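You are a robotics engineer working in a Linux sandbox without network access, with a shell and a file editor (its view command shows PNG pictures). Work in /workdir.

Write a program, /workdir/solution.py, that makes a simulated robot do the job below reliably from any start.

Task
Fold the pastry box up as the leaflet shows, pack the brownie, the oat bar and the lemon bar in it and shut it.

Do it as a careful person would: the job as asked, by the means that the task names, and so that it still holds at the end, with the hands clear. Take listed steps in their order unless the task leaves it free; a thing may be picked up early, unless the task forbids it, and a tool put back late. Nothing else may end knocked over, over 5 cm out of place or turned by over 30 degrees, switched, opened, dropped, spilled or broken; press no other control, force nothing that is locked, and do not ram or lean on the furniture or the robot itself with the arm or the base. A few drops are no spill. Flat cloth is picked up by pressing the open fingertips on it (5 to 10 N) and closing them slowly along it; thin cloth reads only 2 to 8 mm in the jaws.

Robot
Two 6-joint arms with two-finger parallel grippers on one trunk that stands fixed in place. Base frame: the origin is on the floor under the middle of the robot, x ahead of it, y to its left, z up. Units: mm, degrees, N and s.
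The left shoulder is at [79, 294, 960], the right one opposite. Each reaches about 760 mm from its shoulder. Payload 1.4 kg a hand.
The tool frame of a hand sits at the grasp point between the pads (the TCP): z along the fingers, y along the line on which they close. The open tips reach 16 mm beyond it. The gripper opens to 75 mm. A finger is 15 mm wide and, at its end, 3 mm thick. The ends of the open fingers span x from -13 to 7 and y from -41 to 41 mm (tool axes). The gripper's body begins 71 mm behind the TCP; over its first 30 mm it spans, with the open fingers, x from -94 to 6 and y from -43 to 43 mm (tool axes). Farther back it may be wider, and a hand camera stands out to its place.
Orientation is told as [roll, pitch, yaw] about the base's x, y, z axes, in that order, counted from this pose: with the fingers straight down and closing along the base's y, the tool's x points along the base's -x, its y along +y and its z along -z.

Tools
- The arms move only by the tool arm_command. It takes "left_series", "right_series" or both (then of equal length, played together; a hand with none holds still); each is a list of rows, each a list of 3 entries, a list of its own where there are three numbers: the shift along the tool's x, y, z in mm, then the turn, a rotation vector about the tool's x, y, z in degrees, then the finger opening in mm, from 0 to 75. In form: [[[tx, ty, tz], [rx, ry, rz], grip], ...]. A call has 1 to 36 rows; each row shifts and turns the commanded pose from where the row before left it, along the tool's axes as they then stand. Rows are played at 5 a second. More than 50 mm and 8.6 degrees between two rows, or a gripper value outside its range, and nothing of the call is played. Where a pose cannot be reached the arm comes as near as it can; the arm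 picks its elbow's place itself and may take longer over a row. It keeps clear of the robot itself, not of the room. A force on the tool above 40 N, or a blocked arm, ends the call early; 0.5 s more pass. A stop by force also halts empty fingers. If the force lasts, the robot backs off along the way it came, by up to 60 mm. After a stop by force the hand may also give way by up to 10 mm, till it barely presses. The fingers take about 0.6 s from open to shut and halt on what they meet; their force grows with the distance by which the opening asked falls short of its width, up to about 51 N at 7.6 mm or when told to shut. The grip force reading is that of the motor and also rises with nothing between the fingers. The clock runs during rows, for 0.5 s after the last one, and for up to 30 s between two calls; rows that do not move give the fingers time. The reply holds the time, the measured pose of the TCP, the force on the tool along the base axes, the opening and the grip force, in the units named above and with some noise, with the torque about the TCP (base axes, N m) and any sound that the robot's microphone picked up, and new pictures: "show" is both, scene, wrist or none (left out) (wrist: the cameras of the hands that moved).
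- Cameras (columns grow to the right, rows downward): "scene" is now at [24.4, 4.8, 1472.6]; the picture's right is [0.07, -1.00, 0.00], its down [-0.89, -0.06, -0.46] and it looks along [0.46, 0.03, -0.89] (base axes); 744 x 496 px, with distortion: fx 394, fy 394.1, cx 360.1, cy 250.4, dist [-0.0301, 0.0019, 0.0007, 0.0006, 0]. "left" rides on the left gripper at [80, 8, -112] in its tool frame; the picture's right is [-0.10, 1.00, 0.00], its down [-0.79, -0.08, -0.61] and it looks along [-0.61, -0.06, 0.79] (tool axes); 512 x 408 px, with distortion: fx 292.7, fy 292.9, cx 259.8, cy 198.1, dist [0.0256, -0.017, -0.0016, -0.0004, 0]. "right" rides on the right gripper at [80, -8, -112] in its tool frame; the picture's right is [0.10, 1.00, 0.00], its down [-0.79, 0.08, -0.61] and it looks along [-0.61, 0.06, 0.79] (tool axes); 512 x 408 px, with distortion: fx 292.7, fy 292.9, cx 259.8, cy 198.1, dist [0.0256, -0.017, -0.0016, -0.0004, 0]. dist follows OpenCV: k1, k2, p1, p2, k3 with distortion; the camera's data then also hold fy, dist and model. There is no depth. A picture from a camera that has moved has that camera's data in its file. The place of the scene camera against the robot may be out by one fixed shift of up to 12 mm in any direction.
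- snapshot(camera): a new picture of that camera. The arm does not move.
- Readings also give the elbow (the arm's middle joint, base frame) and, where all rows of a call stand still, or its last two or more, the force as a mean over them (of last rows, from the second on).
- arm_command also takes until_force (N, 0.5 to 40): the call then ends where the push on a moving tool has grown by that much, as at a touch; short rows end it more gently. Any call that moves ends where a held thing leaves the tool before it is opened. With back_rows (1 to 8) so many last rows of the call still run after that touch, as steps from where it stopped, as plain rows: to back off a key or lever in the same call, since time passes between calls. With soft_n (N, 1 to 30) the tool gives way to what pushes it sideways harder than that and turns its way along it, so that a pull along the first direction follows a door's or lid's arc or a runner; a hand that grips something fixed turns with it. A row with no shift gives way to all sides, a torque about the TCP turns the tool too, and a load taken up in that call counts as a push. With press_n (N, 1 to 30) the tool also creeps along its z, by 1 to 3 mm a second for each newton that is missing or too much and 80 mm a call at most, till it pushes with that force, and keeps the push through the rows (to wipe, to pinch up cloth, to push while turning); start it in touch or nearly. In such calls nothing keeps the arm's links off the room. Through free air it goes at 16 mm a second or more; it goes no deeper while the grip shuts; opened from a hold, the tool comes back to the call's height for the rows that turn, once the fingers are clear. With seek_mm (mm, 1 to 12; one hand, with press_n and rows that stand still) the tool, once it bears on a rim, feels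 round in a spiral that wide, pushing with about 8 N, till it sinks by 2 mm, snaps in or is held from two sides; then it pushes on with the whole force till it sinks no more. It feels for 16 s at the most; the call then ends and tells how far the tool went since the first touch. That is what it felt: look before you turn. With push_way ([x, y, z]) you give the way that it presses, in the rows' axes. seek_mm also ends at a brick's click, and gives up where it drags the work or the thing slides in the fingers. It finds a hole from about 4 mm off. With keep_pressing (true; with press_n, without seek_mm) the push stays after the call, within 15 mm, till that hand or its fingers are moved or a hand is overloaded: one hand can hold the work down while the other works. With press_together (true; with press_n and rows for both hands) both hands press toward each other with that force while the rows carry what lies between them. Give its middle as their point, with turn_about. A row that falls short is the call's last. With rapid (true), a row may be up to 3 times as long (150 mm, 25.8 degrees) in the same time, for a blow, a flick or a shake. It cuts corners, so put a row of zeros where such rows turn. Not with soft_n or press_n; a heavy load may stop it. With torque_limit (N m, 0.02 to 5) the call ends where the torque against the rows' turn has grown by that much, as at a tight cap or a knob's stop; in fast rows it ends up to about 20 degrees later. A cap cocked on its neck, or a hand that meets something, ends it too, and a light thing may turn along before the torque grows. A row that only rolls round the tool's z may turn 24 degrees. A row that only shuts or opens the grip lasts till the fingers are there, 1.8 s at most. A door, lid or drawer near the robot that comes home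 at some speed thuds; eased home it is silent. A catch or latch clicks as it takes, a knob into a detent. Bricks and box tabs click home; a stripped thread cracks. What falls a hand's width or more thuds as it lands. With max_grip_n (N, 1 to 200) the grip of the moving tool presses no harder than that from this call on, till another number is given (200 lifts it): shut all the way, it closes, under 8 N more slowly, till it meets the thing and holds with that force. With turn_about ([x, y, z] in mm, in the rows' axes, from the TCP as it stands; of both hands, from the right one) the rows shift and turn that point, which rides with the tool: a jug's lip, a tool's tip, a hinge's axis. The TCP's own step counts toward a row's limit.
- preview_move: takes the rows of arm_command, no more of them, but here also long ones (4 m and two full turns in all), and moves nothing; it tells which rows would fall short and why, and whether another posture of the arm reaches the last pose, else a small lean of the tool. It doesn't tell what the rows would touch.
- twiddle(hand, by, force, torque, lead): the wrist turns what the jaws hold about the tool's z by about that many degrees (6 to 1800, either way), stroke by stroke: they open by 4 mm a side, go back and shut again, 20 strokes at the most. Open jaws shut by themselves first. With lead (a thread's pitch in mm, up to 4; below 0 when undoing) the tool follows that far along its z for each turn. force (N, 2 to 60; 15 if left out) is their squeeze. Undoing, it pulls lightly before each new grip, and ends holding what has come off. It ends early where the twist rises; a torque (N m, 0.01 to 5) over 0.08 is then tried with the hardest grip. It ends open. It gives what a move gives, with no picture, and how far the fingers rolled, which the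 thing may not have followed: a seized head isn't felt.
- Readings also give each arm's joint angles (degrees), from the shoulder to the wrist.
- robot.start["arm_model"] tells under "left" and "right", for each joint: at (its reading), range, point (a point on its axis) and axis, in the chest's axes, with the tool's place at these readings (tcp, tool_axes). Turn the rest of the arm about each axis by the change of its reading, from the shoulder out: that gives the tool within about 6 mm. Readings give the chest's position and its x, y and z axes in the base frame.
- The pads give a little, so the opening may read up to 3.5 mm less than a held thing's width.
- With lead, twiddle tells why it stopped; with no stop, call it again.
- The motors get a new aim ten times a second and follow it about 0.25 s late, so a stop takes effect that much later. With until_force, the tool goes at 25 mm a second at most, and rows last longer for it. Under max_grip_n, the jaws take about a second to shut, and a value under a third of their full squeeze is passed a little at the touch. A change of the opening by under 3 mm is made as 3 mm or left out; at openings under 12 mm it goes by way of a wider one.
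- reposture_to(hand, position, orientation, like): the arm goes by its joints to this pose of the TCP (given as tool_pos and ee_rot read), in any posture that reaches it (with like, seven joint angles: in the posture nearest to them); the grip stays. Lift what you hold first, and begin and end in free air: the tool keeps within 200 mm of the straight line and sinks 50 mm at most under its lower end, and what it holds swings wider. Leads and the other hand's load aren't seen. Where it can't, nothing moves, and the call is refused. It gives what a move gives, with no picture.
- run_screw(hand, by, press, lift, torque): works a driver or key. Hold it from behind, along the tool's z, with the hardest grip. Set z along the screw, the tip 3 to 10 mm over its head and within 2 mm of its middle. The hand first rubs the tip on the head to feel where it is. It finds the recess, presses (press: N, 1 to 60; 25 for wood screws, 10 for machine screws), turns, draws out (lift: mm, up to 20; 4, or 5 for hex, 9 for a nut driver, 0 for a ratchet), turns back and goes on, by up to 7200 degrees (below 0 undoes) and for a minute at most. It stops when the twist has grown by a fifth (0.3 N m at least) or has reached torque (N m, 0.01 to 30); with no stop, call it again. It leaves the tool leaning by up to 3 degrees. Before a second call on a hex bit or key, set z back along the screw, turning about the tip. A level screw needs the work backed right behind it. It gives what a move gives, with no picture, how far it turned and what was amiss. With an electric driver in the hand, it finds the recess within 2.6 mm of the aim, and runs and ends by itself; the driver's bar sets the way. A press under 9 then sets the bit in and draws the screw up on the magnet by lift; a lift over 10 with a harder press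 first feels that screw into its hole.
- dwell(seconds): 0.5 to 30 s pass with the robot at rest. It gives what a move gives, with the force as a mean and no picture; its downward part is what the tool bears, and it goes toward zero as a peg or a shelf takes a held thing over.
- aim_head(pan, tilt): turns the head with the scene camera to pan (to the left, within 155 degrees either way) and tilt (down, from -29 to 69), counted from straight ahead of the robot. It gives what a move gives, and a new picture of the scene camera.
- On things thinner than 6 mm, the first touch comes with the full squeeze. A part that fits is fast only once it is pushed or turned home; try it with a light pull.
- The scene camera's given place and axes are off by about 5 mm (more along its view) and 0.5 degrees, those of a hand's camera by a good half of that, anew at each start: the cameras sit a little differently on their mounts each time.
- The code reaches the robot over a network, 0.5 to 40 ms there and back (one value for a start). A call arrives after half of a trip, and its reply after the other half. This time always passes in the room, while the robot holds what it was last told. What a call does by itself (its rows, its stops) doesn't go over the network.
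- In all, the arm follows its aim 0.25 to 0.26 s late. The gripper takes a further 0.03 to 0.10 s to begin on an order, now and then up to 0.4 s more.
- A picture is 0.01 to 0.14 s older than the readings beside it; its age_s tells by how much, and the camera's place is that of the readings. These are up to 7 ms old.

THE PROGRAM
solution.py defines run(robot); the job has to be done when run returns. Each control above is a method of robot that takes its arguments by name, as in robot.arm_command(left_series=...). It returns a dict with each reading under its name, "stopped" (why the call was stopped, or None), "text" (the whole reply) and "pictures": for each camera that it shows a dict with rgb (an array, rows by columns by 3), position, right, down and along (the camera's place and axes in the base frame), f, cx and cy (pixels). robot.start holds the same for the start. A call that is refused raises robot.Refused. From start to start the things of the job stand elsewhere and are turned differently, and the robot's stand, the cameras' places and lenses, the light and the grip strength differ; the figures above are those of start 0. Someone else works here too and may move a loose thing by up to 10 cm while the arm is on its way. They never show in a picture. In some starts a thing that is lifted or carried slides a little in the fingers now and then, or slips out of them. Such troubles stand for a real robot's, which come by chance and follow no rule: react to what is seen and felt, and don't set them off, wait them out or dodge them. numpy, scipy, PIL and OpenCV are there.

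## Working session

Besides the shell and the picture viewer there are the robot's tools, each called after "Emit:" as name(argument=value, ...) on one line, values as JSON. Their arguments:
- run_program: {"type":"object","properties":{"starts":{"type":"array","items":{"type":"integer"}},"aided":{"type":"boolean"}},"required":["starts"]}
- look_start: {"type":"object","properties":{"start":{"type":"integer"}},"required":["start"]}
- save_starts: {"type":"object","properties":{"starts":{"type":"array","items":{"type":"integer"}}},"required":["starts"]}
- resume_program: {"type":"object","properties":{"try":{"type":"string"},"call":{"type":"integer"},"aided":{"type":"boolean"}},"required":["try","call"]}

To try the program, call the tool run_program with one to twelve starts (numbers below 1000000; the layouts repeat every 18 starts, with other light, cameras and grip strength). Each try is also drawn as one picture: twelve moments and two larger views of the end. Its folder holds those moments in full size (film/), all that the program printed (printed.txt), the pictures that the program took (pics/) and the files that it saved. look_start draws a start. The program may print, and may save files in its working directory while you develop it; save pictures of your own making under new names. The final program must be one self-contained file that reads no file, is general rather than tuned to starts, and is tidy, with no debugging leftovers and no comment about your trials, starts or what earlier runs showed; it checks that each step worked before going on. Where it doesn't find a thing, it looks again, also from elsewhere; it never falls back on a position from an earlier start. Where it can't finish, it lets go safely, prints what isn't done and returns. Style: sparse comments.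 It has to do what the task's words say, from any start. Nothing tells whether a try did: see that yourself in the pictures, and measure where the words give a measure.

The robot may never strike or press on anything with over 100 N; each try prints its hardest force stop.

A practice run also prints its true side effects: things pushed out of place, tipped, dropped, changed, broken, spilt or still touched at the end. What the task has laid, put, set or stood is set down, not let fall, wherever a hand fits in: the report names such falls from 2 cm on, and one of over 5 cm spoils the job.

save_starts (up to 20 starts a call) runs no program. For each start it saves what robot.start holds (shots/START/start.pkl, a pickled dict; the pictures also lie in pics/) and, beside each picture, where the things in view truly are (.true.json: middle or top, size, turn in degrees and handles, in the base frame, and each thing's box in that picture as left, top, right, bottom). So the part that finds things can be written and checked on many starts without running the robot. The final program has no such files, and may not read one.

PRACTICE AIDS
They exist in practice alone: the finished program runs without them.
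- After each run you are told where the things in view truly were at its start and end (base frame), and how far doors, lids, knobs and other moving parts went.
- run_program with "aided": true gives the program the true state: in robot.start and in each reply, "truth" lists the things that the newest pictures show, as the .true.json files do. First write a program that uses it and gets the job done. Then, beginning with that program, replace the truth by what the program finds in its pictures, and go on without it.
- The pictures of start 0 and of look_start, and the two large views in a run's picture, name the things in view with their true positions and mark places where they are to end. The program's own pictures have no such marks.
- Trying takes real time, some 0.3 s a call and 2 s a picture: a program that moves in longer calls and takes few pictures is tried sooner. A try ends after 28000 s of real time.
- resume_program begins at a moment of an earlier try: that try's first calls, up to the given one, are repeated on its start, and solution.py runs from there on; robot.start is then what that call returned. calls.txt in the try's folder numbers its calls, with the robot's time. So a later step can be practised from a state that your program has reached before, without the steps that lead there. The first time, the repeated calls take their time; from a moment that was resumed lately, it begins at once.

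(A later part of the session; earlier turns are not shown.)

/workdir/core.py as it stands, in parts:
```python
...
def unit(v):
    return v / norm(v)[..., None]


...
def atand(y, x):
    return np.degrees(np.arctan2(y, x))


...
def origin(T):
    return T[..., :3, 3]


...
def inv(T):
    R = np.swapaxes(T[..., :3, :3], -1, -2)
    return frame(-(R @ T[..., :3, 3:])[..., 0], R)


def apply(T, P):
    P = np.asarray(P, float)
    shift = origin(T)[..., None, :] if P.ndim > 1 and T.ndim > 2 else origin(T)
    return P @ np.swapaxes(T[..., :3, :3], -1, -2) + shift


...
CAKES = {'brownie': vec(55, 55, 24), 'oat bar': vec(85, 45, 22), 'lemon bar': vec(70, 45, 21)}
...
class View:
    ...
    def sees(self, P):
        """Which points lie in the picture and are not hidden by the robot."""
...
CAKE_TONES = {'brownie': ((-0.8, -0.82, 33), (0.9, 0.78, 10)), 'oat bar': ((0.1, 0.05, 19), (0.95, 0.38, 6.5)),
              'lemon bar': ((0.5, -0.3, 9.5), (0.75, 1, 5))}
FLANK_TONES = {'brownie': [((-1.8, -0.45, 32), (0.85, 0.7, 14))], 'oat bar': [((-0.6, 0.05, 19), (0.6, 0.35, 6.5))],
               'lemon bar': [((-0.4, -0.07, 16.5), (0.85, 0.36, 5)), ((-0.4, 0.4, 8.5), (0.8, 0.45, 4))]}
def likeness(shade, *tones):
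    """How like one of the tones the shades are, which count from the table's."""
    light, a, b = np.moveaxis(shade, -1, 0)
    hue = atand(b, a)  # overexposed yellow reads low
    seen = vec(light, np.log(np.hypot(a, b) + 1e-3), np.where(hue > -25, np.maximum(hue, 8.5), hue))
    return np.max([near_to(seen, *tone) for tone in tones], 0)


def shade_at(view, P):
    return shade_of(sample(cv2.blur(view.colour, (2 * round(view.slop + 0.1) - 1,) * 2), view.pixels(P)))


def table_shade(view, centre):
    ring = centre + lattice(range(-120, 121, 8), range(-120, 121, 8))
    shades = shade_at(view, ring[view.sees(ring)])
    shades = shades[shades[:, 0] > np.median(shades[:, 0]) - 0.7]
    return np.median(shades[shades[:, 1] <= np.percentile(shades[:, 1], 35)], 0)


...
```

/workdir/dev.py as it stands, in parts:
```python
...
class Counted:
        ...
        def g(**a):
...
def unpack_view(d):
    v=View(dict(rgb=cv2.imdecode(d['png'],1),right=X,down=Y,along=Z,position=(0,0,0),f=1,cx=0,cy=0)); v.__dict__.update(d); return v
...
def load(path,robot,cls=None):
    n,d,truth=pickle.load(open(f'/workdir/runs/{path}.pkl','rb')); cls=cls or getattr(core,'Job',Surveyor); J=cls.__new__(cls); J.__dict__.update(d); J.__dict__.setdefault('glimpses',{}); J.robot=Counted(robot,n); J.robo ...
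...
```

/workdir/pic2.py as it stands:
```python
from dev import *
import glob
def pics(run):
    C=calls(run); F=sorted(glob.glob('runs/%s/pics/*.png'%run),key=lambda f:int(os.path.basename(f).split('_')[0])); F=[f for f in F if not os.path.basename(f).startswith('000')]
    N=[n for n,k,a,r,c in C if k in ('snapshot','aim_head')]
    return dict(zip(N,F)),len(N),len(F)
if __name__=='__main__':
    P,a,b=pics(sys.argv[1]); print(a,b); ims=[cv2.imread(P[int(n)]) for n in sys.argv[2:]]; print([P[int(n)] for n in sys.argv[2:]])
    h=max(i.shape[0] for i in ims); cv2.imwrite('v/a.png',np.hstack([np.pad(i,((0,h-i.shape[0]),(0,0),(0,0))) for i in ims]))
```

View /workdir/v/a.png

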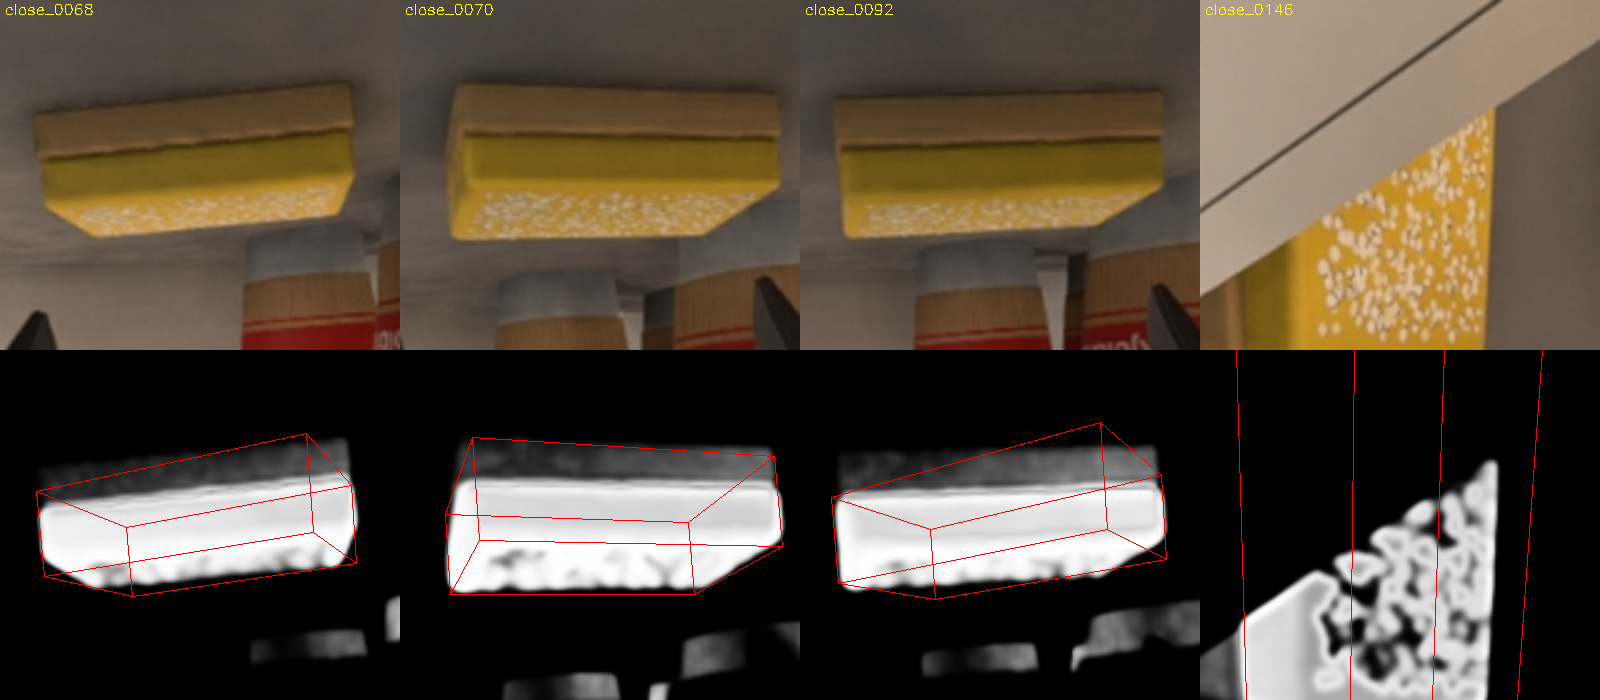

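```bash
cd /workdir && cat > e2.py <<'E'
import dev,pickle,glob,collections
from core import *
from dev import unpack_view
def tone(sh):
    l,a,b=sh; return l,np.log(np.hypot(a,b)),atand(b,a)
R=collections.defaultdict(list)
for f in sorted(glob.glob('runs/1[012][0-9]_start*/close_*.pkl')):
    d=pickle.load(open(f,'rb')); name=d['name']
    if d.get('found') is None: continue
    v=unpack_view(d['view']); T=d['found']; g=table_shade(v,origin(d['near'])); h=CAKES[name]
    eye=apply(inv(T),origin(v.T))
    for n in (X,-X,Y,-Y):
        c=n*h/2; t=np.cross(Z,n)*h
        if unit(eye-c)@n<0.35: continue
        for part,z in (('low',0.28),('high',0.72)):
            P=apply(T,c+np.linspace(-.3,.3,9)[:,None]*t+z*h[2]*Z)
            if not v.sees(P).all(): continue
            sh=np.median(shade_at(v,P),0)-g
            R[name,part].append((f[5:-4],*tone(sh),float(likeness(sh,CAKE_TONES[name],*FLANK_TONES[name])),g[0],g[1]))
pickle.dump(dict(R),open('flanks.pkl','wb'))
for k,r in R.items():
    A=np.array([x[1:] for x in r]); print(k,len(A)); print(np.percentile(A,[1,5,25,50,75,95,99],0).round(2).T.tolist())
for x in R['lemon bar','low']:
    if x[4]<0.6: print(x[0],np.round(x[1:],2).tolist())
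E
python3 e2.py | cut -c1-330 | head -90
```

```text
('oat bar', 'low') 118
[[-0.77, -0.55, -0.23, -0.13, 0.05, 0.2, 0.29], [-2.79, -0.3, -0.14, -0.07, -0.0, 0.05, 0.12], [15.39, 15.78, 16.17, 16.67, 17.16, 18.3, 24.0], [0.0, 0.51, 0.9, 0.94, 0.98, 0.99, 0.99], [4.13, 4.23, 4.39, 4.5, 4.61, 4.77, 4.89], [0.08, 0.12, 0.18, 0.21, 0.25, 0.32, 0.34]]
('oat bar', 'high') 123
[[-0.48, -0.37, -0.12, 0.03, 0.21, 0.35, 0.43], [-2.14, -0.17, -0.08, -0.04, 0.01, 0.07, 0.12], [15.53, 15.96, 16.52, 16.89, 17.2, 18.32, 20.17], [0.07, 0.87, 0.95, 0.97, 0.99, 1.0, 1.0], [4.13, 4.23, 4.39, 4.5, 4.61, 4.77, 4.89], [0.08, 0.12, 0.18, 0.21, 0.25, 0.31, 0.34]]
('brownie', 'low') 101
[[-2.06, -1.95, -1.49, -1.3, -1.16, -0.91, -0.86], [-1.18, -0.7, -0.5, -0.38, -0.29, -0.15, -0.13], [27.51, 29.91, 31.46, 32.27, 33.48, 34.88, 36.23], [0.75, 0.81, 0.91, 0.95, 0.99, 1.0, 1.0], [4.14, 4.23, 4.37, 4.48, 4.62, 4.79, 4.89], [0.1, 0.11, 0.17, 0.2, 0.24, 0.28, 0.32]]
('brownie', 'high') 101
[[-1.8, -1.63, -1.3, -1.18, -1.05, -0.82, -0.71], [-1.03, -0.69, -0.46, -0.37, -0.26, -0.13, -0.06], [26.85, 29.07, 30.47, 31.43, 32.67, 33.95, 34.95], [0.39, 0.7, 0.87, 0.93, 0.97, 0.99, 1.0], [4.14, 4.23, 4.37, 4.48, 4.62, 4.79, 4.89], [0.1, 0.11, 0.17, 0.2, 0.24, 0.28, 0.32]]
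('lemon bar', 'low') 159
[[-0.79, -0.7, -0.33, -0.11, 0.04, 0.26, 0.55], [-3.34, -0.49, -0.34, -0.26, -0.19, -0.07, 0.18], [10.27, 13.58, 16.02, 16.62, 17.11, 17.94, 23.55], [0.0, 0.3, 0.63, 0.86, 0.97, 1.0, 1.0], [4.21, 4.28, 4.42, 4.55, 4.64, 4.81, 4.86], [0.1, 0.11, 0.19, 0.22, 0.24, 0.28, 0.33]]
('lemon bar', 'high') 159
[[-0.51, -0.45, -0.12, 0.09, 0.23, 0.46, 0.77], [-2.93, -0.18, 0.36, 0.42, 0.48, 0.55, 0.6], [5.15, 5.51, 6.38, 6.92, 7.34, 11.99, 22.11], [0.0, 0.74, 0.85, 0.92, 0.98, 1.0, 1.0], [4.21, 4.28, 4.42, 4.55, 4.64, 4.81, 4.86], [0.1, 0.11, 0.19, 0.22, 0.24, 0.28, 0.33]]
105_start38/close_0428 [0.26, -0.32, 17.51, 0.52, 4.27, 0.2]
105_start42/close_0533 [-0.1, -0.56, 21.43, 0.01, 4.55, 0.24]
105_start49/close_0057 [0.22, -0.15, 21.32, 0.32, 4.37, 0.12]
105_start65/close_0065 [-0.16, -0.46, 15.61, 0.44, 4.47, 0.15]
105_start65/close_0387 [-0.1, -0.41, 15.63, 0.58, 4.45, 0.12]
110_start199/close_0118 [-0.91, -1.09, 23.19, 0.0, 4.53, 0.24]
110_start207/close_0057 [-0.12, -0.42, 16.57, 0.59, 4.57, 0.21]
110_start208/close_0717 [-0.35, -2.8, 24.04, 0.0, 4.72, 0.57]
110_start210/close_0145 [0.25, -0.3, 17.67, 0.58, 4.5, 0.2]
110_start210/close_0722 [0.23, -0.33, 17.04, 0.57, 4.44, 0.19]
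110_start212/close_0370 [0.11, -0.49, 15.58, 0.23, 4.28, 0.2]
110_start214/close_0864 [0.29, -0.3, 16.96, 0.56, 4.64, 0.26]
111_start306/close_0215 [-0.03, -0.36, 20.42, 0.35, 4.71, 0.29]
111_start312/close_0461 [0.1, -0.38, 15.92, 0.54, 4.32, 0.3]
111_start312/close_0881 [0.26, -0.32, 16.28, 0.56, 4.46, 0.29]
111_start315/close_0076 [-0.27, -0.5, 15.26, 0.31, 4.25, 0.2]
111_start315/close_0857 [0.08, -4.1, 27.92, 0.0, 4.32, 0.23]
123_start1013/close_0084 [-0.33, -0.47, 16.54, 0.46, 4.67, 0.05]
123_start1013/close_0214 [-0.14, -0.43, 17.46, 0.53, 4.59, 0.1]
123_start1013/close_0216 [-0.13, -0.41, 17.22, 0.6, 4.69, 0.1]
123_start1013/close_0923 [0.1, -0.35, 17.83, 0.59, 4.49, 0.1]
123_start1019/close_0068 [0.03, -0.41, 15.13, 0.48, 4.55, 0.22]
123_start1019/close_0070 [0.08, -0.48, 16.23, 0.26, 4.55, 0.23]
123_start1019/close_0072 [0.02, -0.46, 16.19, 0.37, 4.53, 0.22]
123_start1019/close_0074 [0.04, -0.41, 15.89, 0.5, 4.59, 0.23]
123_start1019/close_0079 [0.06, -0.43, 15.67, 0.41, 4.59, 0.23]
123_start1019/close_0088 [0.05, -0.45, 15.73, 0.38, 4.56, 0.23]
123_start1019/close_0090 [0.01, -0.5, 15.81, 0.25, 4.58, 0.22]
123_start1019/close_0095 [-0.04, -0.48, 15.26, 0.3, 4.57, 0.23]
123_start1019/close_0097 [-0.03, -0.46, 15.78, 0.38, 4.53, 0.22]
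123_start1019/close_0099 [0.04, -0.46, 16.02, 0.35, 4.52, 0.23]
123_start1019/close_0101 [0.04, -0.39, 14.04, 0.48, 4.51, 0.22]
123_start1019/close_0106 [0.06, -0.4, 16.16, 0.53, 4.59, 0.23]
123_start1019/close_0118 [0.58, -0.17, 16.69, 0.38, 4.28, 0.18]
123_start1022/close_0179 [-0.0, -0.41, 17.13, 0.55, 4.74, 0.26]
123_start1022/close_0183 [-0.18, -0.44, 15.94, 0.54, 4.55, 0.26]
123_start1028/close_0134 [-0.24, -4.32, 13.19, 0.0, 4.39, 0.1]
123_start1028/close_0536 [0.38, -0.26, 16.82, 0.53, 3.98, 0.14]
```

```bash
cd /workdir && grep -n "^CAKES\|^HARD" src/*.py; sed -n '/^class Block/,$p' src/c_box.py; sed -n '/^def table_masks/,/^CAKE_TONES/p' src/e_find.py | sed -n '20,200p'; sed -n '/def room_gap/,/def margin/p' src/f_rig.py; python3 pic2.py 123_start1019 143 146 148
```

```text
src/c_box.py:161:CAKES = {'brownie': vec(55, 55, 24), 'oat bar': vec(85, 45, 22), 'lemon bar': vec(70, 45, 21)}
src/c_box.py:162:HARD_CAKE = 'oat bar'
class Block:
    def __init__(self, T, low, high):
        self.T, self.into, self.low, self.high = T, inv(T), np.array(low, float), np.array(high, float)

    def distance(self, P):
        """Signed distance of points from the block."""
        beyond = abs(apply(self.into, P) - (self.high + self.low) / 2) - (self.high - self.low) / 2
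        x, y, z = np.moveaxis(beyond, -1, 0)
        deepest = np.maximum(np.maximum(x, y), z)
        return np.where(deepest < 0, deepest, np.sqrt(np.maximum(x, 0) ** 2 + np.maximum(y, 0) ** 2 + np.maximum(z, 0) ** 2))

    def hides(self, eye, P, rim=0):
        start = apply(self.into, eye)
        way = apply(self.into, P) - start + 1e-9
        a, b = (self.low - rim - start) / way, (self.high + rim - start) / way
        return np.minimum(a, b).max(-1).clip(0) < np.maximum(a, b).min(-1).clip(None, 1)


CHEST = Block(np.eye(4), (-100, -421, 797), (169, 421, 862))
NECK = Block(np.eye(4), (-70, -60, 860), (65, 60, 1600))
SHOULDERS = {side: Block(frame(shoulder_of(side)), (-48, -48, -100), (48, 48, 90)) for side in SIDE}
TABLE_SIZE = vec(1100, 700)
LEAFLET_SIZE, LEAFLET_LEAN = vec(420, 316), 33


def furniture(table):
    """What stands round the table, whose frame has x along its near edge to the right and y away from that edge."""
    half = TABLE_SIZE[0] / 2
    return [Block(table, (half, -2000, -700), (half + 500, 2000, 1500)),
            Block(table, (-half - 900, -2000, -700), (-half - 20, 2000, 330)),
            Block(table, (-half, 470, -100), (half, 1000, 150))]


def leaflet_block(foot):
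    return Block(foot @ turn(X, 90 - LEAFLET_LEAN), (-LEAFLET_SIZE[0] / 2, 0, -150), (LEAFLET_SIZE[0] / 2, LEAFLET_SIZE[1], 0))


def cake_block(name, T):
    return Block(T, CAKES[name] * (-0.5, -0.5, 0), CAKES[name] * (0.5, 0.5, 1))

def find_room(views, box):
    """The table's frame, the frame at the middle of the leaflet's foot, and the shade of the table."""
    plan, eye = Plan(views), origin(views[0].T)
    blank, top, other, grey = table_masks(views, plan, box)
    light, tint, _ = np.moveaxis(plan.shade - grey, -1, 0)
    white = np.where(plan.seen, np.clip((light - 0.25) / 0.2, 0, 1) * (tint < 0.2) - 0.5, 0)
    cover = np.maximum(top, blank) - other * (1 + 3 * (light < -0.7) * (tint > 0.08))
    w, d = TABLE_SIZE
    corners = np.array([(-w / 2, 0), (w / 2, 0), (w / 2, d), (-w / 2, d)])
    rim = Marks([('base', a, b) for a, b in zip(corners, np.roll(corners, -1, 0))], 25).local[..., :3]
    area = lattice(np.arange(-w / 2 + 25, w / 2, 50), np.arange(25, d, 50))
    face = lattice(np.arange(-236, 237, 8), np.arange(-28, 150, 8))
    depth = np.minimum(LEAFLET_SIZE[0] / 2 - abs(face[:, 0]), face[:, 1])

    def whiteness(foot, points):
        P = apply(foot @ turn(X, 90 - LEAFLET_LEAN), points)
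        return plan.read(white, eye + (P - eye) * (TABLE - eye[2]) / (P[..., 2:] - eye[2]))

    def table_score(x, band=9):
        T = on_table(*x.T)
        inner, outer = (apply(T, rim[:, 0] + s * band * rim[:, 1]) for s in (-1, 1))
        edges = plan.read(top, inner) * (plan.read(other, outer) - plan.read(top, outer))
        covered = plan.read(cover, apply(T, area)).clip(np.where(area[:, 1] < 360, -4, 0))
        leaflet = whiteness(T @ move(0, 445, 0), lattice(range(-200, 201, 50), range(20, 221, 50)))
        askew = np.minimum((wrap(x[:, 2], 45) / 4) ** 2, 1)  # the robot mostly stands square or diagonal to its table
        return edges.sum(1) + 0.3 * covered.sum(1) + 0.5 * leaflet.sum(1) - 15 * askew

    def foot(x):
        return table @ move(x[..., 0], x[..., 1], 0) @ turn(Z, x[..., 2])

    found = []
    for yaw in 3 * round(yaw_of(box) / 3) - 90 + np.arange(-33, 34, 3):
        x = apply(on_table(*origin(box)[:2], yaw), lattice(np.arange(-300, 300, 20), np.arange(-380, -40, 20)))
        x[:, 2] = yaw
        scores = table_score(x, 18)
        found.append((scores.max(), *x[scores.argmax()]))
    table = on_table(*search(table_score, max(found)[1:], (12, 12, 2), 150)[0])
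    x, _ = search(lambda y: whiteness(foot(y), face[depth < 30]) @ np.sign(depth[depth < 30]), vec(0, 440, 0), (70, 45, 9), 400, 14)
    return table, foot(x), grey


# Against the table's grey: brightness, logarithm of the saturation and hue, then their tolerances.
CAKE_TONES = {'brownie': ((-0.8, -0.82, 33), (0.9, 0.78, 10)), 'oat bar': ((0.1, 0.05, 19), (0.95, 0.38, 6.5)),
    def room_gap(self, P, radii):
        return np.min([(block.distance(P) - radii).min(-1) for block in self.blocks] + [np.full(P.shape[:-2], 999)], 0)

    def inland(self, P):
        return apply(inv(self.table), P)[..., 1]

    def cake_gap(self, P, radii, but=None):
        cakes = self.all_cakes() if but else self.cakes
        gaps = [(cake_block(name, T).distance(P) - radii).min(-1) for name, T in cakes.items() if name != but]
        return np.min(gaps + [np.full(P.shape[:-2], 999)], 0)

    def margin(self, side, T, opening=0, box=None, angles=None, touch=(), other=None, tips=False):
63 63
['runs/123_start1019/pics/172_scene.png', 'runs/123_start1019/pics/175_left.png', 'runs/123_start1019/pics/177_scene.png']
```

View /workdir/v/a.png

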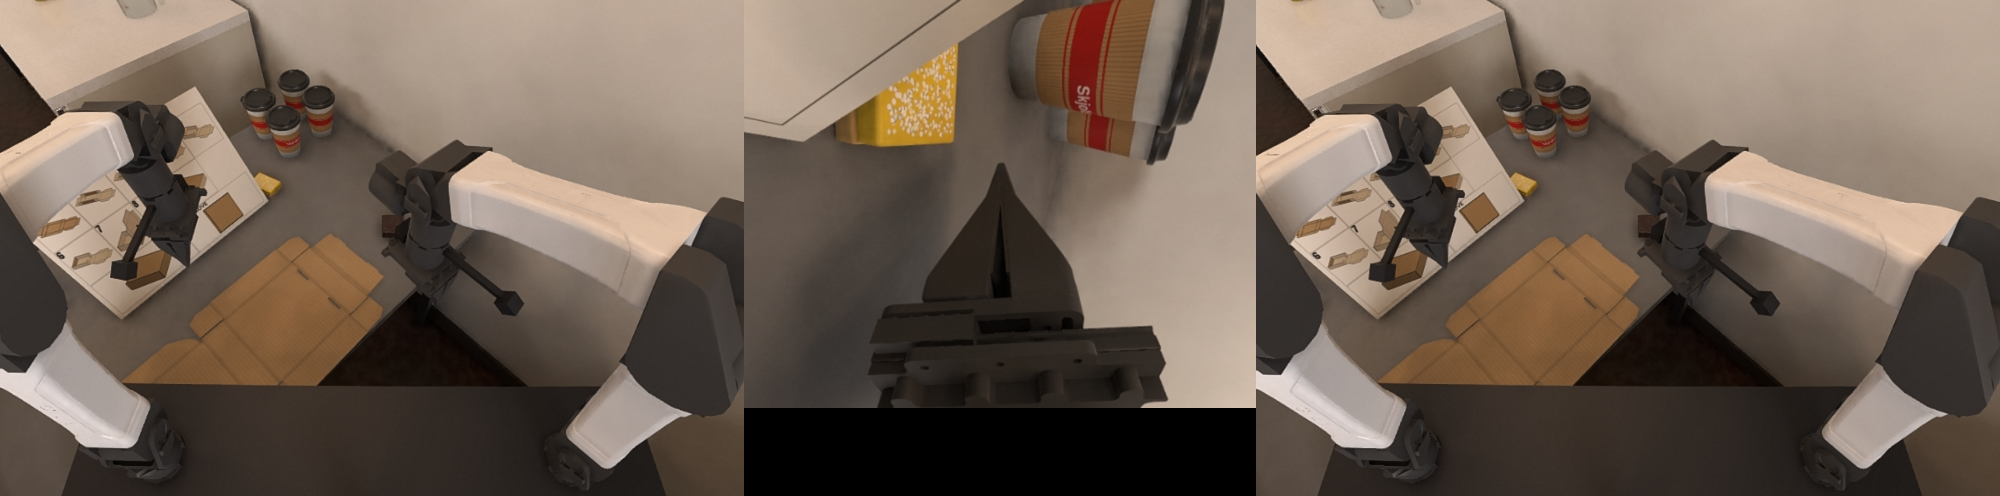

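```bash
cd /workdir && mkdir -p bak/src123 && cp src/* bak/src123/ 2>/dev/null; ls src; wc -l src/*; cat ed.py; cat z.py
```

```text
a_math.py
b_arm.py
c_box.py
d_view.py
e_find.py
f_rig.py
g_survey.py
h_cakes.py
i_plan.py
j_tray.py
k_lid.py
l_run.py
   179 src/a_math.py
   120 src/b_arm.py
   205 src/c_box.py
    86 src/d_view.py
   313 src/e_find.py
   398 src/f_rig.py
   358 src/g_survey.py
   313 src/h_cakes.py
   370 src/i_plan.py
   309 src/j_tray.py
   267 src/k_lid.py
   102 src/l_run.py
  3020 total
import glob
def path(f): return glob.glob('/workdir/src/'+f+'_*.py')[0]
def sub(f,a,b,n=1):
    f=path(f); s=open(f).read(); assert a in s,(f,a[:70]); open(f,'w').write(s.replace(a,b,n))
def between(f,a,b,new):
    f=path(f); s=open(f).read(); i=s.index(a); j=s.index(b,i) if b else len(s); open(f,'w').write(s[:i]+new+s[j:])
import dev,pickle,sys,glob
from core import *
from dev import unpack_view,fmt
def wire(im,view,name,T,col,sc,o):
    h=CAKES[name]; C=np.array([(x,y,z) for z in (0,1) for x,y in ((-.5,-.5),(.5,-.5),(.5,.5),(-.5,.5))])*h
    uv=((view.pixels(apply(T,C))-o+.5)*sc).astype(int)
    for a,b in [(i,(i+1)%4) for i in range(4)]+[(4+i,4+(i+1)%4) for i in range(4)]+[(i,i+4) for i in range(4)]: cv2.line(im,tuple(map(int,uv[a])),tuple(map(int,uv[b])),col,1)
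rows=[]
for f in sys.argv[1:]:
    d=pickle.load(open(f'runs/{f}.pkl','rb')); v=unpack_view(d['view']); name=d['name']
    c=v.pixels(apply(d['found'],10*Z)).astype(int); o=np.clip(c-(80,70),0,(512-160,408-140)); sl=np.s_[o[1]:o[1]+140,o[0]:o[0]+160]
    grey=table_shade(v,origin(d['near']))
    sh=shade_of(cv2.blur(v.colour,(2*round(v.slop+.1)-1,)*2))-grey
    like=likeness(sh,CAKE_TONES[name],*FLANK_TONES[name])
    a=cv2.resize(v.rgb[sl][...,::-1].copy(),None,fx=2.5,fy=2.5,interpolation=cv2.INTER_CUBIC); b=cv2.resize(np.repeat((like[sl]*255).astype(np.uint8)[...,None],3,2),None,fx=2.5,fy=2.5)
    wire(b,v,name,d['found'],(0,0,255),2.5,o); cv2.putText(a,f[-10:],(4,14),0,0.5,(0,255,255),1)
    rows.append(np.vstack([a,b])); print(f,grey.round(2).tolist())
cv2.imwrite('v/a.png',np.hstack(rows))
```

```bash
cd /workdir && cat src/e_find*.py | sed -n '/CAKE_TONES/,$p'
```

```text
CAKE_TONES = {'brownie': ((-0.8, -0.82, 33), (0.9, 0.78, 10)), 'oat bar': ((0.1, 0.05, 19), (0.95, 0.38, 6.5)),
              'lemon bar': ((0.5, -0.3, 9.5), (0.75, 1, 5))}
FLANK_TONES = {'brownie': [((-1.8, -0.45, 32), (0.85, 0.7, 14))], 'oat bar': [((-0.6, 0.05, 19), (0.6, 0.35, 6.5))],
               'lemon bar': [((-0.4, -0.07, 16.5), (0.85, 0.36, 5)), ((-0.4, 0.4, 8.5), (0.8, 0.45, 4))]}


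def likeness(shade, *tones):
    """How like one of the tones the shades are, which count from the table's."""
    light, a, b = np.moveaxis(shade, -1, 0)
    hue = atand(b, a)  # overexposed yellow reads low
    seen = vec(light, np.log(np.hypot(a, b) + 1e-3), np.where(hue > -25, np.maximum(hue, 8.5), hue))
    return np.max([near_to(seen, *tone) for tone in tones], 0)


def shade_at(view, P):
    return shade_of(sample(cv2.blur(view.colour, (2 * round(view.slop + 0.1) - 1,) * 2), view.pixels(P)))


def table_shade(view, centre):
    ring = centre + lattice(range(-120, 121, 8), range(-120, 121, 8))
    shades = shade_at(view, ring[view.sees(ring)])
    shades = shades[shades[:, 0] > np.median(shades[:, 0]) - 0.7]
    return np.median(shades[shades[:, 1] <= np.percentile(shades[:, 1], 35)], 0)


def spot_cake(views, name, grey, allowed):
    """The place that is most like a cake among the allowed ones, and the view that shows it best."""
    plan = Plan(views, 0.7 * CAKES[name][2])
    like = likeness(plan.shade - grey, CAKE_TONES[name]) * plan.seen * allowed(plan.points)
    blob = cv2.blur(like, (9, 9)) - 0.7 * cv2.blur(like, (31, 31))
    centre = plan.points[np.unravel_index(blob.argmax(), blob.shape)]
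    view = max(views, key=lambda v: v.sees(centre + lattice((-35, 0, 35), (-35, 0, 35))).sum())
    return view, on_table(*centre[:2], 0)


def fit_cake(view, name, grey, guess, spread, behind):
    """Lays a cake's silhouette over its colour near the guess; behind tells which points the card hides.

    Gives the pose of its foot, how well the silhouette stands out, and the share of it that is in view.
    """
    half, eye = (CAKES[name] - (1, 1, 2)) / 2, origin(view.T)
    centre = apply(guess, Z * half[2])
    across = attitude(atand(*(centre - eye)[1::-1]), np.degrees(np.arccos(unit(eye - centre)[2])))
    P = apply(frame(centre) @ across, lattice(np.arange(-70, 71, 2), np.arange(-70, 71, 2)))
    P = P[norm(P - centre) < 71]
    ahead = P + (P - eye) * np.minimum((centre[2] - P[:, 2:]) / np.minimum(P[:, 2:] - eye[2], -1), 0)
    seen = view.sees(ahead) & ~behind(ahead)
    like = likeness(shade_at(view, P) - grey, CAKE_TONES[name], *FLANK_TONES[name])

    def pose(x):
        return guess @ move(x[..., 0], x[..., 1], 0) @ turn(Z, x[..., 2])

    def inside(x, half=half, middle=half[2]):
        block = inv(pose(x) @ up(middle + x[:, 3]))
        start = apply(block, eye)[:, None]
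        way = apply(block, P) - start + 1e-9
        a, b = (-half - start) / way, (half - start) / way
        return np.clip((np.maximum(a, b).min(-1) - np.minimum(a, b).max(-1)) * norm(way) / 4 + 0.5, 0, 1)

    def score(x):
        top = inside(x, half * (1, 1, 0) + 0.5 * Z, 2 * half[2] - 0.5)
        return inside(x) @ worth - gloss * top @ np.minimum(worth, 0) - ((x / spread) ** 2) @ (1, 1, 1, 4)

    # Seen from low down, the top mirrors the room and need not show its colour.
    gloss = np.interp(unit(eye - centre)[2], (0.35, 0.55), (0.9, 0))
    worth, spread = (like - 0.35) * seen, vec(*spread, 2.5)
    x, _ = search(score, np.zeros(4), spread, 60, 20)
    (fitted, guessed), wider = inside(np.array([x, 0 * x])), inside(x[None], half + (12, 12, 3))[0]
    fitted, guessed, ring = (area / (area.sum() + 1e-9) for area in (fitted, guessed, wider - fitted))
    return pose(x), (fitted - ring) @ (like * seen), max(fitted @ seen, guessed @ seen)
```

```bash
cd /workdir && cat src/g_survey*.py
```

```text
# ---------------------------------------------------------------- calibration on the flat blank

def finger_tip(view, guess):
    """The pixel of a dark fingertip that points up in the picture, in front of the card."""
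    u, v = np.round(guess).astype(int)
    patch = cv2.GaussianBlur(view.rgb[v - 22:v + 30, u - 26:u + 27, 0].astype(np.float32), (0, 0), 0.6)
    bright, dark = np.median(patch[:20]), np.percentile(patch[-10:], 8)
    if dark > 0.65 * bright:
        return None
    cover = np.clip((bright - patch) / (bright - dark), 0, 1)
    solid = cv2.morphologyEx((cover > 0.5).astype(np.uint8), cv2.MORPH_OPEN, np.ones((3, 3), np.uint8))
    _, labels = cv2.connectedComponents(solid)
    low = labels[-1][labels[-1] > 0]
    if not len(low):
        return None
    finger = labels == np.bincount(low).argmax()
    top = np.flatnonzero(finger.any(1))[0]
    cover *= cv2.dilate(finger.astype(np.uint8), np.ones((5, 5), np.uint8))
    width = cover.sum(1)
    if not 4 < top < 38 or width[top + 3] > 12:
        return None
    row = np.interp(2.5, np.maximum.accumulate(width[top - 3:top + 4]), np.arange(top - 3, top + 4))
    rows = slice(top, top + 3)
    column = (cover[rows] * np.arange(53)).sum() / cover[rows].sum()
    return vec(u - 26 + column, v - 22 + row)


def see_tips(hand, view, T, opening):
    """Fingertips that stand out against the card; T is the camera's pose in the box frame."""
    seen = []
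    for point in [vec(6, 0, 16)] if opening < 4 else [vec(6, s * (opening / 2 + 0.9), 16) for s in (1, -1)]:
        guess = view.pixels(point, hand.lens)
        pixel = finger_tip(view, guess)
        around = view.rays(guess + lattice((-28, 0, 28), (-24, 0, 28))[:, :2], T)
        if pixel is not None and np.isfinite(card_distance(origin(T), around, {})).sum() > 7:
            seen.append((view, point, pixel))
    return seen


def fit_arm(hand):
    """Fits the arm's errors to its shots (read pose, camera's pose, whitening) and tips (view, point, pixel)."""
    if not hand.shots:
        return np.inf
    read, seen, whiten = (np.array(column) for column in zip(*hand.shots))

    def errors(x):
        hand.adopt(x)
        poses = whiten @ twist(inv(seen) @ hand.true(read) @ hand.mount)[..., None]
        pixels = [(view.pixels(point, hand.mount) - pixel) / 0.8 for view, point, pixel in hand.tips]
        return np.concatenate([poses.ravel(), *pixels, x / hand.SPREAD])

    fit = least_squares(errors, hand.errors, loss='soft_l1', f_scale=3, x_scale=hand.SPREAD, max_nfev=10)
    hand.adopt(fit.x)
    return np.median(abs(fit.fun[:6 * len(read)]))


class Moved(Failed):
    pass


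class Surveyor(Mover):
    """Finds the things in the room and calibrates the cameras and arms on the blank."""
    lost_at = vec(550, 0, TABLE)

    def survey(self):
        views = [self.view('scene')]
        rests = {'left': tip_at(vec(250, 380, 950), 15), 'right': tip_at(vec(200, -170, 950), 43)}
        for side in SIDE:
            self.fly(side, rests[side], 0)
        views = [self.turn_head(pan, 58) for pan in (40, 0)][::-1] + views
        self.eye = views[0].T
        for _ in range(3):
            self.map_room(views)
            self.clear_view(self.workspace())
            views = [self.look('scene')] + views
            if self.calibrate_head(views[0]):
                break
        else:
            raise Failed('could not find the blank')
        self.map_room(views)
        self.calibrate(8, 4)
        self.anchor([self.look('scene')] + views)
        self.calibrated_at = self.box

    def workspace(self):
        return apply(self.table, lattice(np.arange(-350, 541, 45), np.arange(20, 440, 45)))

    def clear_view(self, points):
        points = points[~CHEST.hides(origin(self.eye), points)]
        for side in SIDE:
            if side not in self.busy and len(points):
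                self.stand_aside(side, points)

    def map_room(self, views):
        for view in views:
            view.T = self.head_shift @ view.told @ self.head_error
        self.box, self.last_view = find_box(views, {}), views[0]
        self.table, self.leaflet, self.greys['scene'] = find_room(views, self.box)
        self.blocks = furniture(self.table) + [leaflet_block(self.leaflet)]
        self.cakes = {}
        self.see_cakes(views)

    def card_on_ray(self, view, P):
        """How far beyond each point the view's ray through it meets the card."""
        eye, P = apply(inv(self.box), origin(view.T)), apply(inv(self.box), P)
        return card_distance(eye, unit(P - eye), self.angles) - norm(P - eye)

    def missing(self):
        return [name for name in CAKES if name not in self.cakes and name not in self.packed]

    def see_cakes(self, views, camera='scene'):
        """Forgets the cakes that the first view shows to be gone, and looks for all that are missing."""
        def in_tray(P):
            return (abs(apply(inv(self.box), P)[..., :2]) < 85).all(-1)

        def possible(P):
            Q = apply(inv(self.table), P)
            ok = (abs(Q[..., 0]) < TABLE_SIZE[0] / 2) & (Q[..., 1] > 0) & (Q[..., 1] < 520) | in_tray(P)
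            ok &= ~self.blocks[-1].hides(origin(views[0].T), P, 10)
            ok[ok] = self.card_on_ray(views[0], P[ok]) > 0
            return ok

        doubted, grey = [], self.greys[camera]
        for name, T in self.all_cakes().items():
            if self.gone(views[0], name, grey, T):
                if name in self.packed:
                    doubted.append(name)
                else:
                    self.lose(name)
        for name in self.missing() + doubted:
            view, guess = spot_cake(views, name, grey, possible)
            T, shown, seen = self.trace(view, name, grey, guess, (8, 8, 50))
            self.note('cake', name, T, shown, seen)
            if shown < (0.65 if name in doubted else max(0.3, 0.45 * seen)):
                if shown > max(0.1, 0.6 * self.trace(view, name, grey, T, (3, 3, 10))[2]):
                    self.glimpses[name] = origin(T)
            elif in_tray(origin(T)) and locked(self.angles):
                self.packed[name] = inv(self.box) @ up(CARD) @ T
            else:
                self.cakes[name] = T
                self.packed.pop(name, None)

    def trace(self, view, name, grey, guess, spread):
        def hidden(P):
            behind, others = self.card_on_ray(view, P) < 0, {other: T for other, T in self.cakes.items() if other != name}
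            if self.load:
                side, held, grip = self.load
                others[held] = self.pose(side) @ inv(grip)
            for other, T in others.items():
                behind |= cake_block(other, T).hides(origin(view.T), P, 8 if self.load else 0)
            return behind

        return fit_cake(view, name, grey, guess, spread, hidden)

    def gone(self, view, name, grey, T):
        now, shown, seen = self.trace(view, name, grey, T, (5, 5, 10))
        if seen > 0.6 and (shown < 0.4 * seen or apart(now, T)[0] > 14): self.note('gone', name, now, shown, seen)
        return seen > 0.6 and (shown < 0.4 * seen or apart(now, T)[0] > 14 + 8 * (view.read is not None))

    def lose(self, name):
        self.lost_at = origin(self.cakes.pop(name))
        self.glimpses.pop(name, None)

    def seek_cakes(self):
        """Looks round for cakes that are missing, first where one was lost, then where the arms have hidden the table."""
        points = self.workspace()
        points = points[~CHEST.hides(origin(self.eye), points, 10)]
        unseen = np.ones(len(points), bool)
        for attempt, pan in enumerate((0, 0, 35, -35, 0)):
            if self.missing():
                near = unseen & (norm(points - self.lost_at) < 160)
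                wanted = near if attempt < 2 and near.any() else unseen
                self.clear_view(points[wanted] if wanted.any() else points)
                view = self.turn_head(pan, 58)
                self.see_cakes([view])
                unseen &= ~view.sees(points)
        self.turn_head(0, 58)
        for attempt in range(5):
            if self.missing():
                around = self.lost_at + 80 * (attempt > 1) * vec(cosd(120 * attempt), sind(120 * attempt), 0)
                self.peer(self.glimpses.pop(self.missing()[0], around), attempt)
        if self.missing():
            raise Failed(f'cannot find the {self.missing()[0]}')

    def peer(self, point, attempt):
        """Looks for cakes round a point with a hand's camera, if one gets near enough."""
        rng, choices = np.random.default_rng(attempt + 9 * self.setbacks), []
        for side in SIDE:
            T, centres = self.poses_to_see(side, point + lattice(range(-120, 121, 40), range(-120, 121, 40)))
            cost = norm(centres - point) - (T[:, 2, 3] - TABLE) / 2 + rng.uniform(0, 10 * (attempt + self.setbacks), len(T))
            choices += zip(cost, [side] * len(T), T, centres)
        if choices:
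            _, side, T, centre = min(choices, key=lambda choice: choice[0])
            self.stand_aside(OTHER[side], avoid=self.hands[side].spheres(T, 75))
            self.fly(side, T, 75)
            view = self.look(side)
            self.greys[side] = table_shade(view, centre)
            self.see_cakes([view], side)

    def observe(self, loose=None, views=(), guesses=()):
        """Finds the box anew, with the loose angles (name: how far off it may be); views are hand pictures of it."""
        def fit(guess, anew):
            angles, spreads = {**self.angles, **guess}, {**{name: 8 for name in guess if name in FRONT_PANELS}, **loose}
            box = find_box(views, angles, self.box) if anew else self.box
            for name, spread in spreads.items():
                angles = best_angles(views, box, angles, name, spread)
            return fit_box(views, box, angles, spreads, reaches=(12, 8, 5, 3, 3))

        def score(found):
            return found[2] - found[3] / 2 + 40 * locked(found[1])

        loose, free = loose or {}, ('back', 'lid') if locked(self.angles) else (*SIDES, 'front', 'inner')
        if self.angles.get('back', 0) > 20:
            loose = {'back': 3, 'lid': 1.5, **loose}
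        for attempt in range(4):
            self.clear_view(apply(self.box, surface(self.angles, 60)) if attempt < 2 else self.workspace())
            views = [self.look('scene'), *(views if attempt == 0 else ())]
            box, angles, agree, expected = max((fit(guess, attempt) for guess in ({}, *guesses)), key=score)
            self.note('observe', box, {n: angles[n] for n in loose}, agree, expected, views)
            if agree > max(40, 0.55 * expected):
                self.box, self.angles, self.last_view = box, angles, views[0]
                self.see_cakes(views[:1])
                return
            if attempt:
                loose = {**loose, **{name: max(loose.get(name, 0), 7) for name in free if self.angles.get(name, 0) > 5}}
        raise Failed('lost sight of the box')

    def compare(self):
        """A new view, the box's shift since it was last seen, and how many edge points that both show agree now and agreed then."""
        view = self.look('scene')
        views = copy.copy(view), copy.copy(self.last_view)
        views[0].arms = views[1].arms = view.arms + self.last_view.arms
        (now, _, agree, _), (then, _, expected, _) = map(self.check, views)
        return view, now @ inv(then), agree, expected

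    def check(self, view):
        return fit_box([view], self.box, self.angles, spread=(4, 4, 1), reaches=(8, 5, 3, 3))

    def follow(self):
        """Takes in a small shift of the box, as a pressing finger may make."""
        view, shift, agree, expected = self.compare()
        self.note('follow', *apart(shift @ self.box, self.box), agree, expected)
        if agree > max(80, 0.75 * expected):
            self.box, self.last_view = shift @ self.box, view

    def has_come_to(self, changes, loose):
        """In the middle of a step: whether the box is as it should be by now."""
        box, _, agree, expected = fit_box([self.look('scene')], self.box, {**self.angles, **changes}, loose, (4, 4, 1), (12, 8, 5, 3, 3))
        self.note('hold on', *apart(box, self.box), agree, expected)
        return expected < 80 or agree > 0.5 * expected and apart(box, self.box)[0] < 12

    def make_sure(self, side):
        """Raises if the box is no longer where it was last seen; where the arms hide it, that hand's camera tells."""
        view, shift, agree, expected = self.compare()
        distance, angle = apart(shift @ self.box, self.box)
        moved = agree < 0.5 * expected or distance > 3 or angle > 1.2
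        self.note('sure', distance, angle, agree, expected)
        if expected < 40:
            _, _, agree, expected = self.check(self.look(side))
            self.note('sure by hand', agree, expected)
            moved = agree < 0.25 * expected - 8
        if moved:
            raise Moved('the box has been moved')
        return view

    def take_aim(self, side):
        """Corrects a hand by where its camera sees the box: in some postures the arm's model is millimetres off."""
        view = self.look(side)
        T, tip = inv(self.box) @ view.T, apply(inv(self.box) @ self.pose(side), TIP)
        starts = [(0, 0)] + [(7 * cosd(a), 7 * sind(a)) for a in range(0, 360, 60)]
        fits = [fit_shift(view, T, self.angles, tip, start) for start in starts]
        shift, agree = fits[np.argmax([agree - (norm(shift) / 5) ** 2 - 5 * any(start) for (shift, agree), start in zip(fits, starts)])]
        self.note('aim', shift, agree, fits[0], view)
        if agree > 13 and norm(shift) > 2.5:
            self.hands[side].shift(self.box[:3, :2] @ shift[:2])

    def calibrate_head(self, view):
        """Fits the scene camera's error and the blank's place to one picture of the blank."""
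        box = find_box([view], {})
        T, whiten, count = locate_camera(view, inv(box) @ view.T, {}, (4, 3))

        def errors(x):
            seen = box @ move(x[0], x[1], 0) @ turn(Z, x[2]) @ T
            return np.r_[whiten @ twist(inv(seen) @ view.told @ nudge(x[3:])), x[3:] / (7, 7, 9, 0.5, 0.5, 0.5)]

        if count >= 120:
            self.head_error = nudge(least_squares(errors, np.zeros(9)).x[3:])
        return count >= 120

    def poses_to_see(self, side, centres):
        """Free poses from which a hand's camera looks at one of the centres, and that centre."""
        swivel, pitch, roll, height = np.array([(0, 0, 0, 70), (55, 0, 0, 70), (-55, 0, 0, 70), (0, 35, 0, 70), (30, 10, 28, 70),
                                                (-30, 10, -28, 70), (0, 18, 0, 85), (35, 25, -20, 85), (-35, 25, 20, 85),
                                                (0, 38, 0, 150), (25, 35, -15, 150), (-25, 35, 15, 150)]).T
        R = attitude(heading(side, centres[:, None]) + swivel, pitch, roll)
        ray = apply(R, vec(-0.35, 0, 0.94))
        camera = centres[:, None] + ray * ((height + 120) / ray[..., 2])[..., None]
        T = (frame(camera) @ R @ move(-80, 0, 112)).reshape(-1, 4, 4)
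        free = (self.margin(side, T, 75, self.box, self.angles, tips=True) > 24) & (self.hands[side].joints(T)[:, 1] > -20)
        return T[free], np.repeat(centres, len(height), 0)[free]

    def calibration_poses(self, side, count):
        """Poses from which a hand's camera sees much of the blank, as different as may be."""
        centres = apply(self.box, lattice((-50, 0, 50), range(-150, 231, 55)))
        T, _ = self.poses_to_see(side, centres[centres[:, 0] > 215])
        q = self.hands[side].joints(T) * (2, 2, 1, 1, 1, 0.5)
        far = norm(origin(T) - origin(self.box)) / 5 + (T[:, 2, 3] - TABLE) / 3
        chosen = list(far.argsort()[:1])
        while len(chosen) < min(count, len(T)):
            chosen.append((norm(q[:, None] - q[chosen]).min(1) - 0.5 * far).argmax())
        return T[sorted(set(chosen), key=lambda i: q[i, 5])]

    def calibrate(self, count, tips):
        """Takes so many pictures of the blank with each hand and fits the arm to all that it has taken."""
        for side in SIDE:
            hand = self.hands[side]
            for attempt in range(4):
                earlier, before = list(hand.shots), self.box
                misfit = self.take_shots(side, count + attempt)
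                self.observe()
                distance, angle = apart(before, self.box)
                self.note('calibrated', side, len(hand.shots), len(hand.tips), misfit, hand.errors)
                if distance > 1.5 or angle > 0.4 or misfit > 1.2:
                    hand.shots = earlier
                    hand.adopt(0 * hand.errors)
                    fit_arm(hand)
                elif len(hand.shots) - len(earlier) > count / 2 and len(hand.tips) >= tips:
                    break
            else:
                raise Failed(f'could not calibrate the {side} arm')

    def take_shots(self, side, count):
        hand, misfit = self.hands[side], np.inf
        poses = self.calibration_poses(side, count)
        self.stand_aside(OTHER[side], avoid=hand.spheres(poses, 75))
        for i, pose in enumerate(poses[self.free_margin(side, poses, 75) > 12]):
            self.fly(side, pose, 75 * (i % 2))
            view = self.look(side)
            guesses = [(0, 0)] if hand.shots else [(0, 0), (4, 0), (-4, 0), (0, 4), (0, -4)]
            T, whiten, points = max((locate_camera(view, inv(self.box) @ view.T @ turn(X, a) @ turn(Y, b), self.angles) for a, b in guesses),
                                    key=lambda found: found[2])
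            if points >= 60:
                hand.shots.append((view.read, self.box @ T, whiten))
                hand.tips += see_tips(hand, view, T, self.opening(side))
                misfit = fit_arm(hand)
        return misfit

    def anchor(self, views):
        """Moves the scene camera's frame onto the robot's, as the arms tell it."""
        shift = np.mean([hand.errors[10:12] for hand in self.hands.values()], 0)
        self.head_shift = move(*-shift, 0)
        for hand in self.hands.values():
            hand.adopt(np.r_[hand.errors[:10], hand.errors[10:12] - shift, hand.errors[12:]])
            hand.shots = [(read, self.head_shift @ seen, whiten) for read, seen, whiten in hand.shots]
        self.map_room(views)

    def note(self, *words):
        pass
```

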